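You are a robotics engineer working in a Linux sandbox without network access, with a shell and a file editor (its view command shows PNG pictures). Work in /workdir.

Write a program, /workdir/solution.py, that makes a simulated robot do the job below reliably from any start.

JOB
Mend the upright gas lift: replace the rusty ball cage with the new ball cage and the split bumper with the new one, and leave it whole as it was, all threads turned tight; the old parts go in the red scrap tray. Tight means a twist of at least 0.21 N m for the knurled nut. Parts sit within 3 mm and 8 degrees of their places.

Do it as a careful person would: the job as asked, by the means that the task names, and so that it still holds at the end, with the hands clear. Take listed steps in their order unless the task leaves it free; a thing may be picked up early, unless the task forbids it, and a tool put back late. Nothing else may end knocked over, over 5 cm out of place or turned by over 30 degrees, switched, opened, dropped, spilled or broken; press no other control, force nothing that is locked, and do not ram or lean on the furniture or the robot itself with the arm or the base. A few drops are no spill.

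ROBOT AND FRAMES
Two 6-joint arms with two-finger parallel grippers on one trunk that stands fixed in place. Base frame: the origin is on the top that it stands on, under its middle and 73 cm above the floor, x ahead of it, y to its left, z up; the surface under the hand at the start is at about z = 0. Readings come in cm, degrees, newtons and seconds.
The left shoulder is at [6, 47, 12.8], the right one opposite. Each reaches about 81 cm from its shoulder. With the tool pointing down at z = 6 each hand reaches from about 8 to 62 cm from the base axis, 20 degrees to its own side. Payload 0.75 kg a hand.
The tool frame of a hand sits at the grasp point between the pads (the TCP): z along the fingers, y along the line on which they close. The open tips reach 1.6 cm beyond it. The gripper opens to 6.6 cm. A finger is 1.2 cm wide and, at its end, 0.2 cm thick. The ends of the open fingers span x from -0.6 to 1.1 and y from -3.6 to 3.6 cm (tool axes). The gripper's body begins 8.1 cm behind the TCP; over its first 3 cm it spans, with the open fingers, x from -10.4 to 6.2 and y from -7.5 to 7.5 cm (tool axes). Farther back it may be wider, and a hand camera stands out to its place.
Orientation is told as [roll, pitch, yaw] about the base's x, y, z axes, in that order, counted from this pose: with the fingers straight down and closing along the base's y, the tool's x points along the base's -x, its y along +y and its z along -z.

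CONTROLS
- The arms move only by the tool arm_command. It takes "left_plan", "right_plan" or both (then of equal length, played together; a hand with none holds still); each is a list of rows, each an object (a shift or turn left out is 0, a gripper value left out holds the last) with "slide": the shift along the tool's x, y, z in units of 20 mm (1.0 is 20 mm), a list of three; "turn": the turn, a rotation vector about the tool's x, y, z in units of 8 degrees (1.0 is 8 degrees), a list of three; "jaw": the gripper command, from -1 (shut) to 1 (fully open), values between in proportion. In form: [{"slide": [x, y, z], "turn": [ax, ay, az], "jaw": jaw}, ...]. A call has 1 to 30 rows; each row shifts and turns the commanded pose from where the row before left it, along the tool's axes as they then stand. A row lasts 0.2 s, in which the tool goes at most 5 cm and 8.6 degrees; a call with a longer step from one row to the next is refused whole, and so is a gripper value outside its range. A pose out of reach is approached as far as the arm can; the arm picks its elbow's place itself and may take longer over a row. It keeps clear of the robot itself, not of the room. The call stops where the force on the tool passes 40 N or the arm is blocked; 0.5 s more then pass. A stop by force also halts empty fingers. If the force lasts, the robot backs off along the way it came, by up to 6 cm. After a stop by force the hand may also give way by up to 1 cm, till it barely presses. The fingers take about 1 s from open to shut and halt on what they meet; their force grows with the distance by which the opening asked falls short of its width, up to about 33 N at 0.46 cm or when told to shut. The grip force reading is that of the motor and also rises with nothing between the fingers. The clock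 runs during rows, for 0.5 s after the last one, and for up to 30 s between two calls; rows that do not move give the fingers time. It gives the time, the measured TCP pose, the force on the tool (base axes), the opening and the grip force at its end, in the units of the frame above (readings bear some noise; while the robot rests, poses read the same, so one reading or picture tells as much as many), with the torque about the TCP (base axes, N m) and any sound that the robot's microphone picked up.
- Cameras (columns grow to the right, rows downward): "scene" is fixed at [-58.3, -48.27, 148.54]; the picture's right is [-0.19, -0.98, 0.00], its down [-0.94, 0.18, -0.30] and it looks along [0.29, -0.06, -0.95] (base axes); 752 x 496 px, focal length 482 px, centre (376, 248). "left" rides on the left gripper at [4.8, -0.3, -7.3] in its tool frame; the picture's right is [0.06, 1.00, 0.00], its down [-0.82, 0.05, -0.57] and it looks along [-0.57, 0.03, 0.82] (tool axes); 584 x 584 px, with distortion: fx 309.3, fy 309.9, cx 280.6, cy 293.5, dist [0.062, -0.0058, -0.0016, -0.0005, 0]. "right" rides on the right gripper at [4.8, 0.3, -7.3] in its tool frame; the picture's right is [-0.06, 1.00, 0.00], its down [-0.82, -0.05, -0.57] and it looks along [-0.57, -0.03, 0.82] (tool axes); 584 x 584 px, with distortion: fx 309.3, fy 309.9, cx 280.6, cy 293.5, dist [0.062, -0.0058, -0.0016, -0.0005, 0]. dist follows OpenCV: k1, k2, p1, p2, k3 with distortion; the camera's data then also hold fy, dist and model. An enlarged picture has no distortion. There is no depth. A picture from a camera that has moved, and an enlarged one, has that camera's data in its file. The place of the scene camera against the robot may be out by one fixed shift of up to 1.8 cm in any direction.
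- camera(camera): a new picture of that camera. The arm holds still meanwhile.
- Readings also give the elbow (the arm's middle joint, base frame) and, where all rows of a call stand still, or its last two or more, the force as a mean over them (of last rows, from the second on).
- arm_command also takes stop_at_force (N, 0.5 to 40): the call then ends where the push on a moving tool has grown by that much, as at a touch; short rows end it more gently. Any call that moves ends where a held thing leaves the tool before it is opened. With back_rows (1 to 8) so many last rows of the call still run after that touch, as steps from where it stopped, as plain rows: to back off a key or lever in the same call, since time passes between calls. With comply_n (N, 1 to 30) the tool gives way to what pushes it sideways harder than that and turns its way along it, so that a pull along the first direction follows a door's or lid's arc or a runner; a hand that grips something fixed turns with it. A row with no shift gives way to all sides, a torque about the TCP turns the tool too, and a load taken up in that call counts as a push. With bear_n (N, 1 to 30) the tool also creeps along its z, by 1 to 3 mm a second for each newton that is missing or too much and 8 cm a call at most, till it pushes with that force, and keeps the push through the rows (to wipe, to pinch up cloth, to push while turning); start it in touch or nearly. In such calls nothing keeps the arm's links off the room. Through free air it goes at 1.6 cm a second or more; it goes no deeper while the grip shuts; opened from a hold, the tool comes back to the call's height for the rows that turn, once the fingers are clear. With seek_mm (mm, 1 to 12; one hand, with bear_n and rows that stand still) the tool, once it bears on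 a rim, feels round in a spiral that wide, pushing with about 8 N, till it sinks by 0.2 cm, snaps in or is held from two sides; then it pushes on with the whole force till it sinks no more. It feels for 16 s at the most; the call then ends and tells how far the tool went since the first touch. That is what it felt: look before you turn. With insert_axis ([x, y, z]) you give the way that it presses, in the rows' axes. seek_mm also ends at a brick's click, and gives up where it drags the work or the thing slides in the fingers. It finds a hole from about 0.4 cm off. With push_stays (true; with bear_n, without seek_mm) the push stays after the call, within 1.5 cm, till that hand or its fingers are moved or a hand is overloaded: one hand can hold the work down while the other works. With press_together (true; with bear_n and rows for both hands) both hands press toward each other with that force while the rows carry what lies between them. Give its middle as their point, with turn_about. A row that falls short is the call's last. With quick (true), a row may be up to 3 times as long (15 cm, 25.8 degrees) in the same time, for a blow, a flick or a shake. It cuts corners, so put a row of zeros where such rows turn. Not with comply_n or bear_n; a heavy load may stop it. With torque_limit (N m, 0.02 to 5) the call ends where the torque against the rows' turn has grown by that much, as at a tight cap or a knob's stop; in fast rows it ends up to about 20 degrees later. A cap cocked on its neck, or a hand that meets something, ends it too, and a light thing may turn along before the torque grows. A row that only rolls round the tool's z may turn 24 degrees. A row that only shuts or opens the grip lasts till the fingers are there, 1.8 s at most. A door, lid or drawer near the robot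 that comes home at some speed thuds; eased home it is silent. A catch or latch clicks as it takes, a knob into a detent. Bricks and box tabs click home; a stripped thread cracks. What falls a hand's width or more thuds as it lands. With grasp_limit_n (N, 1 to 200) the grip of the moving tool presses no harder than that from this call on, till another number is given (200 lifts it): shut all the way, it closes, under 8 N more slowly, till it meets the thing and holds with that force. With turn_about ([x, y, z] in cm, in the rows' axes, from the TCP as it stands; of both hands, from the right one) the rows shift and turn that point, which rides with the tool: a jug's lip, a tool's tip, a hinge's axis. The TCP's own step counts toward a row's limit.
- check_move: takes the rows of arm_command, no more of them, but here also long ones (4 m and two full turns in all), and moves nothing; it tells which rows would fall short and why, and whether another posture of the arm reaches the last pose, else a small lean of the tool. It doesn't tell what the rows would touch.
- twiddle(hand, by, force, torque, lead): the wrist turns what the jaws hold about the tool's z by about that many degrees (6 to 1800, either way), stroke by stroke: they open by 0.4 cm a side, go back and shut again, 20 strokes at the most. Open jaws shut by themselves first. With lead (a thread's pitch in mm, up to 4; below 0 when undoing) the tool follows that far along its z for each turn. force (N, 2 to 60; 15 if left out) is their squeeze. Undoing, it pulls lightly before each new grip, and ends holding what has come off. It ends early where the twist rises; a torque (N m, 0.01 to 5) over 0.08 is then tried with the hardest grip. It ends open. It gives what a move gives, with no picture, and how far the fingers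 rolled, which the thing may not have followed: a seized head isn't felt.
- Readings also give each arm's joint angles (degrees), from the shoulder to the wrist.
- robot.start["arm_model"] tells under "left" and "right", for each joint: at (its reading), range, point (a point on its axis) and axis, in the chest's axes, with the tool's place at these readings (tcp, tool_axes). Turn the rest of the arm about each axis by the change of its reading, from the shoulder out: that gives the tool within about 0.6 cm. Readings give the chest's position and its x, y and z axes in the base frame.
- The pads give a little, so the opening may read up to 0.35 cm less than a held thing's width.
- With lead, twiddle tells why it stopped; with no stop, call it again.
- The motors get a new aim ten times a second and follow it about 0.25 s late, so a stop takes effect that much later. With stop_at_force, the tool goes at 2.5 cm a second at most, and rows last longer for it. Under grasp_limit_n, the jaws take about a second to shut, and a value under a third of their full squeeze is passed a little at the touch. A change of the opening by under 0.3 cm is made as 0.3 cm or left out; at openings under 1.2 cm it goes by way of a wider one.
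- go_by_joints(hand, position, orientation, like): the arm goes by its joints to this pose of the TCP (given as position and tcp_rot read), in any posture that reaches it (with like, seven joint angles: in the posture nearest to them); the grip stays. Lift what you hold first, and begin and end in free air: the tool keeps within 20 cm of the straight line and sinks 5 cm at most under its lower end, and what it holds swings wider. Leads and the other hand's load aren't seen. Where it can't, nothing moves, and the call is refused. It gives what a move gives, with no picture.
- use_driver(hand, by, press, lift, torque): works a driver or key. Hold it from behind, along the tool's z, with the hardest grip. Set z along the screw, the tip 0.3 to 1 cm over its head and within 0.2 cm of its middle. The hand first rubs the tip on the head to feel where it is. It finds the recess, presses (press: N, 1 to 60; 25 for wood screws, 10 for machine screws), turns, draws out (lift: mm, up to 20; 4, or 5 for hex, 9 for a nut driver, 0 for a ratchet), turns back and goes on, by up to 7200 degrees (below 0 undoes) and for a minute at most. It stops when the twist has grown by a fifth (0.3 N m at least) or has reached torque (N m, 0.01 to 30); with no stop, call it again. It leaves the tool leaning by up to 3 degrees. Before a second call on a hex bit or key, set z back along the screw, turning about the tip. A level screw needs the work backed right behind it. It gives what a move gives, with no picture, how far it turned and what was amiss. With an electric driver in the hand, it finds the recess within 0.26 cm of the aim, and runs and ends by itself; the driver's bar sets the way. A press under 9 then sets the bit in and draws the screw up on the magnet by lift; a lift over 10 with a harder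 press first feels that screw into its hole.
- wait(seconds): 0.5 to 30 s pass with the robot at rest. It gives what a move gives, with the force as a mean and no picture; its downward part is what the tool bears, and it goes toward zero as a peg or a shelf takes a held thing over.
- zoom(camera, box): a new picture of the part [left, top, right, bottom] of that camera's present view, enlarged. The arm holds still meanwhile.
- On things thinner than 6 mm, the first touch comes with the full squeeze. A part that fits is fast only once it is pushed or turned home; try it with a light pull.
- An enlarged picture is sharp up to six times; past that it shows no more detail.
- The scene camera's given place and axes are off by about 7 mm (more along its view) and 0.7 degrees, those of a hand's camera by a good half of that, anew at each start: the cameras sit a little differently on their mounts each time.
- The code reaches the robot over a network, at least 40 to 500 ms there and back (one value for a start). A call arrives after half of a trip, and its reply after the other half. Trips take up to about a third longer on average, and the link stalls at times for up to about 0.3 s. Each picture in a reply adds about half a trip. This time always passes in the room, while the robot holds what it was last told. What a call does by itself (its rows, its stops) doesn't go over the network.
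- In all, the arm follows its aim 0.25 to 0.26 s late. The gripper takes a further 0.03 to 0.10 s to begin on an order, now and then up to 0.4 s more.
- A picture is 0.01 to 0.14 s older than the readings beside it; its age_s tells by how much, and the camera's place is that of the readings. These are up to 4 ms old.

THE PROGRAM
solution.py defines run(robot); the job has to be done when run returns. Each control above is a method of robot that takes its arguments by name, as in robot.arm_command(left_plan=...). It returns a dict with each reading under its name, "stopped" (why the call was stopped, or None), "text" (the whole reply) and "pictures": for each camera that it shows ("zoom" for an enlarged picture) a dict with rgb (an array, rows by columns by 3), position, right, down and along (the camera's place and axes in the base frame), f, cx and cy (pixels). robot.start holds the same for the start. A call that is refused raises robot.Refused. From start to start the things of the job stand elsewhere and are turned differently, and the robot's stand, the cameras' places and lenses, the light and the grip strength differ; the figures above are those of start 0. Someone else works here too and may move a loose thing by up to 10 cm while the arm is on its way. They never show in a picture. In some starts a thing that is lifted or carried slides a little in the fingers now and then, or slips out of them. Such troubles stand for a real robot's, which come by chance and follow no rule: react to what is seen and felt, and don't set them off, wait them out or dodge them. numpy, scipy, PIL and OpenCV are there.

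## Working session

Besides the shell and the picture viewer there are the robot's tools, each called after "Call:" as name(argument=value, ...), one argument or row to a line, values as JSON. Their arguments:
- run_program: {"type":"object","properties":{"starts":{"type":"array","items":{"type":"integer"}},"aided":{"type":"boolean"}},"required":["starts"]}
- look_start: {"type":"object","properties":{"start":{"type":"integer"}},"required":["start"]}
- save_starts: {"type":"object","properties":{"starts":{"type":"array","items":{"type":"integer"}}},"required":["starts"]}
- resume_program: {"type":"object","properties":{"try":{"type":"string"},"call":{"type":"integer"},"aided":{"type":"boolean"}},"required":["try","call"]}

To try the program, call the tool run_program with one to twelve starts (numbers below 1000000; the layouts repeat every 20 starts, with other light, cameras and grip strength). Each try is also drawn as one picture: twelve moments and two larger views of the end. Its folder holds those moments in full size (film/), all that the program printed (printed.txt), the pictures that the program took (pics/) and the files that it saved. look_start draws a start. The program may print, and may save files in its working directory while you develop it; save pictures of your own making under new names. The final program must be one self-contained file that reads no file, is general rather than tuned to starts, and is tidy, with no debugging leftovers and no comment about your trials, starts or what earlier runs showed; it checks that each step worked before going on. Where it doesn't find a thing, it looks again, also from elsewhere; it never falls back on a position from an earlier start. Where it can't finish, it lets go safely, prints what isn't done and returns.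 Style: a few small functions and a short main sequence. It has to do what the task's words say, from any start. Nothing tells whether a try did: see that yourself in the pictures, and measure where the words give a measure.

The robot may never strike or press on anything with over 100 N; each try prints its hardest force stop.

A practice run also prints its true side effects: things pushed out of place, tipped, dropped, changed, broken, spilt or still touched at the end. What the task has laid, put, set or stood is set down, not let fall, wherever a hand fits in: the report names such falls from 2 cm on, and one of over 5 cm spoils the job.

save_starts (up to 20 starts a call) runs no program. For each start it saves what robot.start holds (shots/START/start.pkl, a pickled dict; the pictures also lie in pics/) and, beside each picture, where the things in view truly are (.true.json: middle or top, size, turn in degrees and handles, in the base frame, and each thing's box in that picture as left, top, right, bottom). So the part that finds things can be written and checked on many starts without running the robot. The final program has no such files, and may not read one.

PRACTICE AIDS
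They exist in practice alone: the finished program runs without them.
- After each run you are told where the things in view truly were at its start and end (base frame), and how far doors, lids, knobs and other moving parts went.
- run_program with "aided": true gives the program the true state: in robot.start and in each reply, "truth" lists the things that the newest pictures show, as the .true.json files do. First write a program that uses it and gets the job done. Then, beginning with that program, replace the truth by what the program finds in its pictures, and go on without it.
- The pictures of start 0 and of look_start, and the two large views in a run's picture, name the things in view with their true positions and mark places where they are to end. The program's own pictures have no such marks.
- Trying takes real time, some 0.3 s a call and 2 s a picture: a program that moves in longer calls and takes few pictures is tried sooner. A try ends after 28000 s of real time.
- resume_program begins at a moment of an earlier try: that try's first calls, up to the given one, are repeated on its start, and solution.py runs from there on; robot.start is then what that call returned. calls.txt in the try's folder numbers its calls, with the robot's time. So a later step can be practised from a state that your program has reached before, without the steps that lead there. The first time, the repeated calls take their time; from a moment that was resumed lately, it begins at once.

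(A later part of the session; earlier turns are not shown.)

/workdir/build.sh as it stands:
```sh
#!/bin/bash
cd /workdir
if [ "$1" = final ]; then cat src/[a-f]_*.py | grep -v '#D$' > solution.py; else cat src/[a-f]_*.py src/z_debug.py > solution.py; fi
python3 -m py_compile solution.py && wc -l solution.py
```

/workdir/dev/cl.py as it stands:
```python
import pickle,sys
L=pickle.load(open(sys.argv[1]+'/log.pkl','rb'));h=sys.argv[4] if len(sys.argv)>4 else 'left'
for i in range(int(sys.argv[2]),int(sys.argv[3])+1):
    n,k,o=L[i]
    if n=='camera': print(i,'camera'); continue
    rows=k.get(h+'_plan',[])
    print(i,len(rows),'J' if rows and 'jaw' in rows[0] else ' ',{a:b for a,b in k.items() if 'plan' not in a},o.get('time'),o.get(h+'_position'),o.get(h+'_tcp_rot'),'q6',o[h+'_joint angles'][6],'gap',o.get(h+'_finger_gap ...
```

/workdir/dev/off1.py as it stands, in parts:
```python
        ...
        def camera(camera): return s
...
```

```bash
cd /workdir && cat > solution.py <<'EOF'
def run(robot):
    s = robot.start
    print(s.get("stopped")); print(s["text"][:900])
    o = robot.camera(camera="left")
    print([(t["name"], t.get("centre"), t.get("yaw"), t.get("tilt")) for t in o.get("truth", [])])
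EOF
sed -n 38,104p runs/023_start108/calls.txt | awk '{printf "%s:%s:%.1f ", $1, substr($4,1,3), $2-p; p=$2}'; echo; grep -E "grip nut|turned|truth|STOPPED|SETBACK|held" runs/024_start108/out.txt | head -36 | cut -c1-170
```

```text
38:arm:50.9 39:arm:1.1 40:arm:1.0 41:arm:1.0 42:arm:2.6 43:arm:1.0 44:cam:0.0 45:arm:2.5 46:arm:1.0 47:arm:1.0 48:arm:1.2 49:arm:4.0 50:arm:1.0 51:cam:0.1 52:arm:3.5 53:arm:1.0 54:arm:1.0 55:arm:4.0 56:arm:1.4 57:cam:0.1 58:arm:3.5 59:arm:1.0 60:arm:1.1 61:arm:1.2 62:arm:4.0 63:arm:1.0 64:cam:0.0 65:arm:3.5 66:arm:1.1 67:arm:1.2 68:arm:4.0 69:arm:1.4 70:cam:0.1 71:arm:3.5 72:arm:1.0 73:arm:1.2 74:arm:4.0 75:arm:1.0 76:cam:0.1 77:arm:3.5 78:arm:1.0 79:arm:1.2 80:arm:4.0 81:arm:0.8 82:arm:2.7 83:arm:0.8 84:arm:1.8 85:cam:0.1 86:arm:3.5 87:arm:1.2 88:arm:1.0 89:arm:1.0 90:arm:1.2 91:arm:4.0 92:arm:0.8 93:arm:2.6 94:arm:0.8 95:arm:1.4 96:cam:0.1 97:arm:3.6 98:arm:1.2 99:arm:1.0 100:arm:1.0 101:arm:1.5 102:arm:2.4 103:arm:1.3 104:arm:1.9 
grip nut, rise -0.06 firm 1 #43 t56 l [30.44 13.26 19.69] [ 0.2 0.2 -51.9] gap 2.86 F [1.8, -2.6, 0.1] Mz 0.02
      truth [([30.5, 14.0, 18.6], -90.0, 0)] stand [([30.5, 14.0, 10.3], -90.0, 0)]
   turned 30 #44 t59 l [30.55 13.39 19.68] [ 0.4 0.2 -23.3] gap 2.86 F [-0.8, 2.6, 0.0] Mz -0.19
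grip nut, rise -0.00 firm 0 #50 t65 l [30.11 13.6 19.7 ] [ 0.7 -0.8 141.9] gap 2.70 F [-1.9, 2.1, -0.2] Mz -0.02
      truth [([30.5, 14.0, 18.6], -61.0, 0)] stand [([30.5, 14.0, 10.3], -90.0, 0)]
   turned 165 #51 t70 l [30.18 13.64 19.8 ] [ 0.7 -0.3 111.4] gap 2.67 F [-0.1, 2.2, 1.1] Mz -0.14
grip nut, rise 0.18 firm 0 #56 t76 l [30.24 13.55 19.79] [ 0.3 -0.4 142. ] gap 2.86 F [2.4, -2.7, 0.6] Mz 0.03
      truth [([30.5, 14.0, 18.8], -91.0, 0)] stand [([30.5, 14.0, 10.3], -90.0, 0)]
   turned 165 #57 t80 l [30.31 13.39 19.89] [ -0.3 -0.1 110.9] gap 2.70 F [4.4, -6.2, 0.4] Mz -0.11
grip nut, rise 0.30 firm 0 #63 t88 l [30.24 13.53 20.09] [ -0.2 -0.1 141.8] gap 2.86 F [4.2, -7.0, 3.3] Mz 0.07
      truth [([30.5, 14.0, 18.9], -134.0, 0)] stand [([30.5, 14.0, 10.3], -90.0, 0)]
   turned 165 #64 t92 l [30.23 13.51 20.15] [ -0.2 -0.1 111.1] gap 2.86 F [1.2, 1.6, -0.4] Mz -0.11
grip nut, rise 0.46 firm 0 #69 t99 l [30.2 13.55 20.19] [ -0.1 -0.1 142. ] gap 2.86 F [1.9, -1.5, 0.4] Mz 0.05
      truth [([30.5, 14.0, 19.0], -165.0, 0)] stand [([30.5, 14.0, 10.3], -90.0, 0)]
   turned 165 #70 t103 l [30.2 13.58 20.25] [ -0.2 -0.2 111.3] gap 2.86 F [-2.7, 3.5, -0.6] Mz -0.15
grip nut, rise 0.58 firm 0 #75 t110 l [30.3 13.5 20.26] [ -0.6 0. 142. ] gap 2.67 F [4.7, -6.6, 2.8] Mz -0.05
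      truth [([30.5, 14.0, 19.1], 165.0, 0)] stand [([30.5, 14.0, 10.3], -90.0, 0)]
   turned 165 #76 t114 l [30.26 13.44 20.33] [ -0.6 0.1 111.2] gap 2.67 F [1.2, 0.5, 0.6] Mz -0.13
grip nut, rise 0.72 firm 0 #82 t122 l [30.26 13.53 20.62] [ -1.1 0.5 141.9] gap 2.83 F [-1.9, 1.3, 0.2] Mz 0.09
      truth [([30.5, 14.0, 19.2], 134.0, 0)] stand [([30.5, 14.0, 10.3], -90.0, 0)]
   turned 165 #83 t126 l [30.32 13.33 20.73] [ -1.8 0.5 110.8] gap 2.70 F [1.5, -1.5, 0.3] Mz -0.14
  #85 arm_command STOPPED stopped in row 7 (left hand): the held thing left the tool; the commanded pose is now the measured one
grip nut, rise 0.80 firm 0 #93 t140 l [30.26 13.54 20.58] [ 0.2 0.5 142.2] gap 2.83 F [1.6, -3.3, 0.0] Mz 0.10
      truth [([30.5, 14.0, 19.3], 89.0, 0)] stand [([30.5, 14.0, 10.3], -90.0, 0)]
   turned 165 #94 t144 l [30.29 13.39 20.6 ] [ -0.5 0.7 111.6] gap 2.70 F [2.9, -4.3, 0.0] Mz -0.07
   held the knurled nut [-0.23 0.01 2.02] lean [-0.08 0.22] 0.93 1 0
   held the knurled nut [-0.26 0.02 2.05] lean [0.49 0.22] 0.89 1 0
      truth [([32.6, 26.7, 1.9], -63.0, 1)] stand [([30.5, 14.0, 10.3], -90.0, 0)]
      truth [([30.5, 13.9, 12.6], -91.0, 0)] stand [([30.5, 14.0, 10.3], -90.0, 0)]
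   held the outer tube [ 0.35 -0.06 8.9 ] lean [0.5 0.39] 0.97 1 0
   held the outer tube [ 0.35 -0.07 8.9 ] lean [0.51 0.45] 0.97 1 0
   held the outer tube [ 0.33 -0.06 8.9 ] lean [0.59 0.43] 0.99 1 0
      truth [([23.5, 42.7, 6.6], -91.0, 1)] stand [([30.5, 14.0, 10.3], -90.0, 0)]
      truth [([30.5, 14.0, 15.8], -90.0, 0), ([30.5, 14.0, 17.2], -90.0, 0)] stand [([30.5, 14.0, 10.3], -90.0, 0)]
   held the upper washer [ 0.39 -0. 1.81] lean [-0.09 0.46] 0.96 1 0
   held the upper washer [ 0.38 -0.01 1.83] lean [0.27 0.46] 0.98 1 0
```

Call:
resume_program(
  try="023_start108",
  call=102,
  aided=true,
)

```text
start 108: the program ran to its end; ended at 158 s after 1 calls; force stops 0; side effects: gl nut is still touched; picture: runs/025_start108/film.png
truly, at the start (base frame, cm): new bumper middle [26.5, -6.0, 2.9], turned -90.0 degrees; new ball cage middle [26.5, 1.0, 2.4], turned -90.0 degrees; outer tube middle [30.5, 14.0, 12.6], turned -90.0 degrees; knurled nut middle [30.5, 14.0, 18.6], turned -90.0 degrees; red scrap tray top [38.5, -5.0, 1.6], turned -90.0 degrees; piston stand middle [30.5, 14.0, 10.3], turned -90.0 degrees; red scrap tray middle [38.5, -5.0, 2.7], turned -90.0 degrees; repair kit board middle [33.5, 14.0, 1.4], turned -90.0 degrees; gas lift leaflet middle [60.4, 13.0, 13.3], turned -88.0 degrees
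truly, at the end (base frame, cm): new bumper middle [26.5, -6.0, 2.9], turned -90.0 degrees; new ball cage middle [26.5, 1.0, 2.4], turned -90.0 degrees; outer tube middle [30.3, 13.9, 12.6], turned -87.0 degrees; knurled nut middle [30.3, 13.9, 19.4], turned 14.0 degrees; red scrap tray top [38.5, -5.0, 1.6], turned -90.0 degrees; piston stand middle [30.3, 13.9, 10.3], turned -87.0 degrees; repair kit board middle [33.5, 14.0, 1.4], turned -90.0 degrees; red scrap tray middle [38.5, -5.0, 2.7], turned -90.0 degrees; gas lift leaflet middle [60.4, 13.0, 13.3], turned -88.0 degrees
stopped in row 7 (left hand): the held thing left the tool; the commanded pose is now the measured one
time: 157.5
left_position: [32.0, 15.12, 20.93]
left_tcp_rot: [2.6, 2.1, -88.8]
left_contact_force: [-2.2, 1.0, -1.8]
left_moment: [-0.05, -0.12, 0.12]
left_finger_gap: 0.0
left_grip_force: 25.7
left_joint angles: [52.4, 10.2, 0.0, 80.5, -3.4, 89.4, -36.4]
left_elbow: [12.81, 38.1, 41.29]
right_position: [21.22, -33.81, 27.17]
right_tcp_rot: [2.9, 1.3, 3.0]
right_contact_force: [-0.4, -1.3, 0.4]
right_moment: [0.05, 0.06, 0.09]
right_finger_gap: 6.59
right_grip_force: 0.1
right_joint angles: [37.8, -29.6, 0.0, 109.4, 3.2, 99.6, 35.4]
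right_elbow: [-1.6, -52.9, 41.8]
left joints allow a turn about the tool's z of: [130.0, -210.0]
chest position: [-0.01, 0.0, 12.82]
chest axes: [[1.0, 0.0, 0.0], [0.0, 1.0, 0.0], [0.0, 0.0, 1.0]]
stopped in row 7 (left hand): the held thing left the tool; the commanded pose is now the measured one
[('new bumper', [26.5, -6.0, 2.9], -90.0, 0), ('new ball cage', [26.5, 1.0, 2.4], -90.0, 0), ('outer tube', [30.3, 13.9, 12.6], -87.0, 0), ('knurled nut', [30.3, 13.9, 19.4], 14.0, 0), ('red scrap tray', None, -90.0, None), ('piston stand', [30.3, 13.9, 10.3], -87.0, 0), ('repair kit board', [33.5, 14.0, 1.4], -90.0, 0), ('red scrap tray', [38.5, -5.0, 2.7], -90.0, 0), ('gas lift leaflet', [60.4, 13.0, 13.3], -88.0, 0)]
```

Call:
resume_program(
  try="023_start108",
  call=101,
  aided=true,
)

```text
start 108: the program ran to its end; ended at 155 s after 1 calls; force stops 0; side effects: gl nut is still touched; picture: runs/026_start108/film.png
truly, at the start (base frame, cm): new bumper middle [26.5, -6.0, 2.9], turned -90.0 degrees; new ball cage middle [26.5, 1.0, 2.4], turned -90.0 degrees; outer tube middle [30.5, 14.0, 12.6], turned -90.0 degrees; knurled nut middle [30.5, 14.0, 18.6], turned -90.0 degrees; red scrap tray top [38.5, -5.0, 1.6], turned -90.0 degrees; piston stand middle [30.5, 14.0, 10.3], turned -90.0 degrees; red scrap tray middle [38.5, -5.0, 2.7], turned -90.0 degrees; repair kit board middle [33.5, 14.0, 1.4], turned -90.0 degrees; gas lift leaflet middle [60.4, 13.0, 13.3], turned -88.0 degrees
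truly, at the end (base frame, cm): new bumper middle [26.5, -6.0, 2.9], turned -90.0 degrees; new ball cage middle [26.5, 1.0, 2.4], turned -90.0 degrees; outer tube middle [30.5, 14.0, 12.6], turned -90.0 degrees; knurled nut middle [30.5, 14.0, 19.4], turned 57.0 degrees; red scrap tray top [38.5, -5.0, 1.6], turned -90.0 degrees; piston stand middle [30.5, 14.0, 10.3], turned -90.0 degrees; repair kit board middle [33.5, 14.0, 1.4], turned -90.0 degrees; red scrap tray middle [38.5, -5.0, 2.7], turned -90.0 degrees; gas lift leaflet middle [60.4, 13.0, 13.3], turned -88.0 degrees
None
time: 155.1
left_position: [30.87, 14.0, 20.6]
left_tcp_rot: [-2.0, 0.3, 141.3]
left_contact_force: [4.0, -7.2, 2.5]
left_mean force: [4.5, -6.74, 3.14]
left_moment: [0.1, 0.07, 0.03]
left_finger_gap: 2.89
left_grip_force: 32.7
left_joint angles: [54.0, 10.7, 0.0, 80.5, -2.1, 89.0, -164.7]
left_elbow: [12.71, 37.8, 41.18]
right_position: [21.2, -33.82, 27.2]
right_tcp_rot: [2.9, 1.3, 3.0]
right_contact_force: [1.7, -1.6, 1.3]
right_mean force: [0.62, -0.7, 0.89]
right_moment: [0.01, 0.07, 0.1]
right_finger_gap: 6.59
right_grip_force: 0.1
right_joint angles: [37.8, -29.6, 0.0, 109.4, 3.2, 99.6, 35.4]
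right_elbow: [-1.6, -52.89, 41.83]
left joints allow a turn about the tool's z of: [10.0, -340.0]
chest position: [-0.01, 0.0, 12.82]
chest axes: [[1.0, 0.0, 0.0], [0.0, 1.0, 0.0], [0.0, 0.0, 1.0]]
[('new bumper', [26.5, -6.0, 2.9], -90.0, 0), ('new ball cage', [26.5, 1.0, 2.4], -90.0, 0), ('outer tube', [30.5, 14.0, 12.6], -90.0, 0), ('knurled nut', [30.5, 14.0, 19.4], 57.0, 0), ('red scrap tray', None, -90.0, None), ('piston stand', [30.5, 14.0, 10.3], -90.0, 0), ('repair kit board', [33.5, 14.0, 1.4], -90.0, 0), ('red scrap tray', [38.5, -5.0, 2.7], -90.0, 0), ('gas lift leaflet', [60.4, 13.0, 13.3], -88.0, 0)]
```

Call:
resume_program(
  try="023_start108",
  call=90,
  aided=true,
)

```text
start 108: the program ran to its end; ended at 137 s after 1 calls; force stops 0; side effects: gl nut is still touched; picture: runs/027_start108/film.png
truly, at the start (base frame, cm): new bumper middle [26.5, -6.0, 2.9], turned -90.0 degrees; new ball cage middle [26.5, 1.0, 2.4], turned -90.0 degrees; outer tube middle [30.5, 14.0, 12.6], turned -90.0 degrees; knurled nut middle [30.5, 14.0, 18.6], turned -90.0 degrees; red scrap tray top [38.5, -5.0, 1.6], turned -90.0 degrees; piston stand middle [30.5, 14.0, 10.3], turned -90.0 degrees; red scrap tray middle [38.5, -5.0, 2.7], turned -90.0 degrees; repair kit board middle [33.5, 14.0, 1.4], turned -90.0 degrees; gas lift leaflet middle [60.4, 13.0, 13.3], turned -88.0 degrees
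truly, at the end (base frame, cm): new bumper middle [26.5, -6.0, 2.9], turned -90.0 degrees; new ball cage middle [26.5, 1.0, 2.4], turned -90.0 degrees; outer tube middle [30.5, 14.0, 12.6], turned -90.0 degrees; knurled nut middle [30.5, 14.0, 19.3], turned 90.0 degrees; red scrap tray top [38.5, -5.0, 1.6], turned -90.0 degrees; piston stand middle [30.5, 14.0, 10.3], turned -90.0 degrees; repair kit board middle [33.5, 14.0, 1.4], turned -90.0 degrees; red scrap tray middle [38.5, -5.0, 2.7], turned -90.0 degrees; gas lift leaflet middle [60.4, 13.0, 13.3], turned -88.0 degrees
None
time: 137.1
left_position: [30.75, 14.08, 20.58]
left_tcp_rot: [-2.2, 0.0, 141.6]
left_contact_force: [-4.3, 5.0, -0.7]
left_mean force: [-3.12, 4.65, -1.13]
left_moment: [-0.11, -0.06, -0.03]
left_finger_gap: 2.86
left_grip_force: 32.7
left_joint angles: [54.1, 10.7, 0.0, 80.6, -2.1, 89.3, -164.3]
left_elbow: [12.71, 37.8, 41.18]
right_position: [21.2, -33.82, 27.2]
right_tcp_rot: [2.9, 1.3, 3.0]
right_contact_force: [1.7, -1.6, 1.3]
right_mean force: [0.62, -0.7, 0.9]
right_moment: [0.01, 0.07, 0.1]
right_finger_gap: 6.59
right_grip_force: 0.1
right_joint angles: [37.8, -29.6, 0.0, 109.4, 3.2, 99.6, 35.4]
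right_elbow: [-1.6, -52.89, 41.83]
left joints allow a turn about the tool's z of: [10.0, -340.0]
chest position: [-0.01, 0.0, 12.82]
chest axes: [[1.0, 0.0, 0.0], [0.0, 1.0, 0.0], [0.0, 0.0, 1.0]]
[('new bumper', [26.5, -6.0, 2.9], -90.0, 0), ('new ball cage', [26.5, 1.0, 2.4], -90.0, 0), ('outer tube', [30.5, 14.0, 12.6], -90.0, 0), ('knurled nut', [30.5, 14.0, 19.3], 90.0, 0), ('red scrap tray', None, -90.0, None), ('piston stand', [30.5, 14.0, 10.3], -90.0, 0), ('repair kit board', [33.5, 14.0, 1.4], -90.0, 0), ('red scrap tray', [38.5, -5.0, 2.7], -90.0, 0), ('gas lift leaflet', [60.4, 13.0, 13.3], -88.0, 0)]
```

Call:
resume_program(
  try="023_start108",
  call=79,
  aided=true,
)

```text
start 108: the program ran to its end; ended at 119 s after 1 calls; force stops 0; side effects: gl nut is still touched; picture: runs/028_start108/film.png
truly, at the start (base frame, cm): new bumper middle [26.5, -6.0, 2.9], turned -90.0 degrees; new ball cage middle [26.5, 1.0, 2.4], turned -90.0 degrees; outer tube middle [30.5, 14.0, 12.6], turned -90.0 degrees; knurled nut middle [30.5, 14.0, 18.6], turned -90.0 degrees; red scrap tray top [38.5, -5.0, 1.6], turned -90.0 degrees; piston stand middle [30.5, 14.0, 10.3], turned -90.0 degrees; red scrap tray middle [38.5, -5.0, 2.7], turned -90.0 degrees; repair kit board middle [33.5, 14.0, 1.4], turned -90.0 degrees; gas lift leaflet middle [60.4, 13.0, 13.3], turned -88.0 degrees
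truly, at the end (base frame, cm): new bumper middle [26.5, -6.0, 2.9], turned -90.0 degrees; new ball cage middle [26.5, 1.0, 2.4], turned -90.0 degrees; outer tube middle [30.5, 14.0, 12.6], turned -90.0 degrees; knurled nut middle [30.5, 14.0, 19.2], turned 136.0 degrees; red scrap tray top [38.5, -5.0, 1.6], turned -90.0 degrees; piston stand middle [30.5, 14.0, 10.3], turned -90.0 degrees; repair kit board middle [33.5, 14.0, 1.4], turned -90.0 degrees; red scrap tray middle [38.5, -5.0, 2.7], turned -90.0 degrees; gas lift leaflet middle [60.4, 13.0, 13.3], turned -88.0 degrees
None
time: 119.0
left_position: [30.81, 14.05, 20.33]
left_tcp_rot: [-2.1, 1.1, 140.9]
left_contact_force: [0.6, -2.5, -0.7]
left_mean force: [1.19, -1.99, -0.13]
left_moment: [0.02, 0.07, 0.03]
left_finger_gap: 2.86
left_grip_force: 32.7
left_joint angles: [54.1, 10.0, 0.0, 81.9, -2.3, 87.5, -164.9]
left_elbow: [12.51, 38.0, 41.28]
right_position: [21.2, -33.82, 27.2]
right_tcp_rot: [2.9, 1.3, 3.0]
right_contact_force: [3.1, 2.6, 3.1]
right_mean force: [2.0, 3.51, 2.73]
right_moment: [0.09, -0.04, -0.07]
right_finger_gap: 6.59
right_grip_force: 0.1
right_joint angles: [37.8, -29.6, 0.0, 109.4, 3.2, 99.6, 35.4]
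right_elbow: [-1.6, -52.89, 41.83]
left joints allow a turn about the tool's z of: [10.0, -340.0]
chest position: [-0.01, 0.0, 12.82]
chest axes: [[1.0, 0.0, 0.0], [0.0, 1.0, 0.0], [0.0, 0.0, 1.0]]
[('new bumper', [26.5, -6.0, 2.9], -90.0, 0), ('new ball cage', [26.5, 1.0, 2.4], -90.0, 0), ('outer tube', [30.5, 14.0, 12.6], -90.0, 0), ('knurled nut', [30.5, 14.0, 19.2], 136.0, 0), ('red scrap tray', None, -90.0, None), ('piston stand', [30.5, 14.0, 10.3], -90.0, 0), ('repair kit board', [33.5, 14.0, 1.4], -90.0, 0), ('red scrap tray', [38.5, -5.0, 2.7], -90.0, 0), ('gas lift leaflet', [60.4, 13.0, 13.3], -88.0, 0)]
```

```bash
cd /workdir && python3 dev/cl.py runs/024_start108 76 99 | cut -c1-260
```

```text
76 17   {} 114.2 [30.82, 13.96, 20.32] [-2.3, -0.4, 110.1] q6 164.3 gap 2.67 F [1.2, 0.5, 0.6] M [-0.09, 0.23, -0.13] [([30.5, 14.0, 19.2], 134.0), ([30.5, 14.0, 10.3], -90.0)] 
77 1 J {'grasp_limit_n': 200} 115.2 [30.82, 13.95, 20.31] [-2.3, -0.4, 110.6] q6 164.8 gap 4.37 F [2.2, -3.6, 1.4] M [0.03, 0.04, 0.0] [([30.5, 14.0, 19.2], 134.0), ([30.5, 14.0, 10.3], -90.0)] 
78 camera
79 14   {} 118.7 [30.8, 14.0, 20.32] [-2.2, 0.7, 141.3] q6 -164.4 gap 4.37 F [0.6, -2.1, -0.5] M [-0.05, -0.04, 0.09] [([30.5, 14.0, 19.2], 134.0), ([30.5, 14.0, 10.3], -90.0)] 
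80 2   {} 120.0 [30.79, 14.1, 20.49] [-2.2, 0.8, 140.8] q6 -165.0 gap 4.37 F [4.3, -5.4, -0.7] M [0.1, 0.02, 0.07] [([30.5, 14.0, 19.2], 134.0), ([30.5, 14.0, 10.3], -90.0)] 
81 2   {} 121.0 [30.75, 14.08, 20.61] [-2.1, 1.1, 140.8] q6 -165.0 gap 4.37 F [0.2, -1.3, 1.0] M [0.0, -0.07, 0.07] [([30.5, 14.0, 19.2], 134.0), ([30.5, 14.0, 10.3], -90.0)] 
82 1 J {'grasp_limit_n': 200} 122.2 [30.82, 14.05, 20.61] [-2.1, 1.2, 140.8] q6 -165.0 gap 2.83 F [-1.9, 1.3, 0.2] M [-0.07, -0.17, 0.09] [([30.5, 14.0, 19.2], 134.0), ([30.5, 14.0, 10.3], -90.0)] 
83 17   {} 126.2 [30.88, 13.85, 20.72] [-2.6, 0.6, 109.7] q6 164.0 gap 2.7 F [1.5, -1.5, 0.3] M [-0.01, -0.04, -0.14] [([30.5, 14.0, 19.3], 93.0), ([30.5, 14.0, 10.3], -90.0)] 
84 1 J {'grasp_limit_n': 6} 127.5 [30.88, 13.86, 20.72] [-2.6, 0.6, 110.5] q6 164.8 gap 2.73 F [0.6, 0.2, -1.1] M [-0.24, -0.03, -0.11] [([30.5, 14.0, 19.3], 93.0), ([30.5, 14.0, 10.3], -90.0)] 
85 8   {} 129.9 [30.89, 13.78, 22.33] [-2.1, -0.9, 110.2] q6 164.2 gap 0.57 F [0.9, -0.7, 0.0] M [0.05, 0.0, 0.01] [([30.5, 14.0, 19.3], 90.0), ([30.5, 14.0, 10.3], -90.0)] stopped in row 7 (left hand): the held thing left 
86 1 J {'grasp_limit_n': 200} 130.7 [30.96, 13.69, 22.31] [-2.1, -0.5, 110.2] q6 164.2 gap 0.0 F [3.0, -4.8, 3.7] M [0.07, 0.13, 0.02] [([30.5, 14.0, 19.3], 90.0), ([30.5, 14.0, 10.3], -90.0)] 
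87 1 J {'grasp_limit_n': 200} 132.1 [30.96, 13.69, 22.31] [-2.1, -0.5, 110.2] q6 164.2 gap 4.35 F [3.1, -3.4, 2.7] M [0.01, -0.12, 0.04] [([30.5, 14.0, 19.3], 90.0), ([30.5, 14.0, 10.3], -90.0)] 
88 camera
89 14   {} 135.7 [30.94, 13.76, 22.33] [-2.2, 0.5, 141.5] q6 -164.4 gap 4.35 F [-0.3, -1.1, 0.0] M [-0.05, -0.02, 0.13] [([30.5, 14.0, 19.3], 90.0), ([30.5, 14.0, 10.3], -90.0)] 
90 3   {} 136.9 [30.77, 13.99, 20.76] [-1.9, 0.4, 141.1] q6 -164.8 gap 4.35 F [6.1, -10.8, 2.9] M [0.14, -0.03, 0.12] [([30.5, 14.0, 19.3], 90.0), ([30.5, 14.0, 10.3], -90.0)] 
91 2   {} 137.9 [30.84, 14.06, 20.57] [-1.8, 0.4, 141.1] q6 -165.0 gap 4.35 F [-0.1, -2.3, 4.1] M [0.12, 0.01, 0.09] [([30.5, 14.0, 19.3], 90.0), ([30.5, 14.0, 10.3], -90.0)] 
92 2   {} 138.9 [30.82, 14.09, 20.57] [-1.8, 0.3, 141.1] q6 -165.0 gap 4.35 F [2.6, -3.0, 1.4] M [0.06, 0.13, 0.08] [([30.5, 14.0, 19.3], 90.0), ([30.5, 14.0, 10.3], -90.0)] 
93 1 J {'grasp_limit_n': 200} 139.9 [30.82, 14.07, 20.57] [-1.8, 0.3, 141.1] q6 -165.0 gap 2.83 F [1.6, -3.3, 0.0] M [0.03, 0.12, 0.1] [([30.5, 14.0, 19.3], 89.0), ([30.5, 14.0, 10.3], -90.0)] 
94 17   {} 143.9 [30.85, 13.92, 20.58] [-1.8, -0.2, 110.5] q6 164.4 gap 2.7 F [2.9, -4.3, 0.0] M [-0.02, 0.14, -0.07] [([30.5, 14.0, 19.4], 49.0), ([30.5, 14.0, 10.3], -90.0)] 
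95 1 J {'grasp_limit_n': 6} 144.7 [30.85, 13.92, 20.58] [-1.8, -0.2, 110.8] q6 164.8 gap 2.75 F [2.5, -4.0, -0.2] M [-0.12, -0.15, -0.14] [([30.5, 14.0, 19.4], 49.0), ([30.5, 14.0, 10.3], -90.0)] 
96 8   {} 146.9 [30.87, 13.81, 22.21] [-2.0, -0.4, 111.4] q6 165.4 gap 2.75 F [-5.6, 8.9, -4.9] M [-0.13, -0.01, -0.11] [([30.5, 13.9, 21.0], 49.0), ([30.5, 14.0, 10.3], -90.0)] 
97 1 J {'grasp_limit_n': 200} 147.7 [30.87, 13.81, 22.18] [-1.9, -0.7, 111.4] q6 165.4 gap 2.7 F [-5.4, 8.3, -4.8] M [-0.03, -0.09, -0.1] [([30.5, 13.9, 20.9], 49.0), ([30.5, 14.0, 10.3], -90.0)] 
98 camera
99 6   {} 149.7 [30.83, 13.77, 22.23] [1.6, -1.0, -15.1] q6 38.9 gap 2.7 F [-6.2, 8.6, -4.8] M [-0.11, -0.05, 0.09] [([30.7, 13.7, 21.0], -77.0), ([30.5, 14.0, 10.3], -90.0)] 
```

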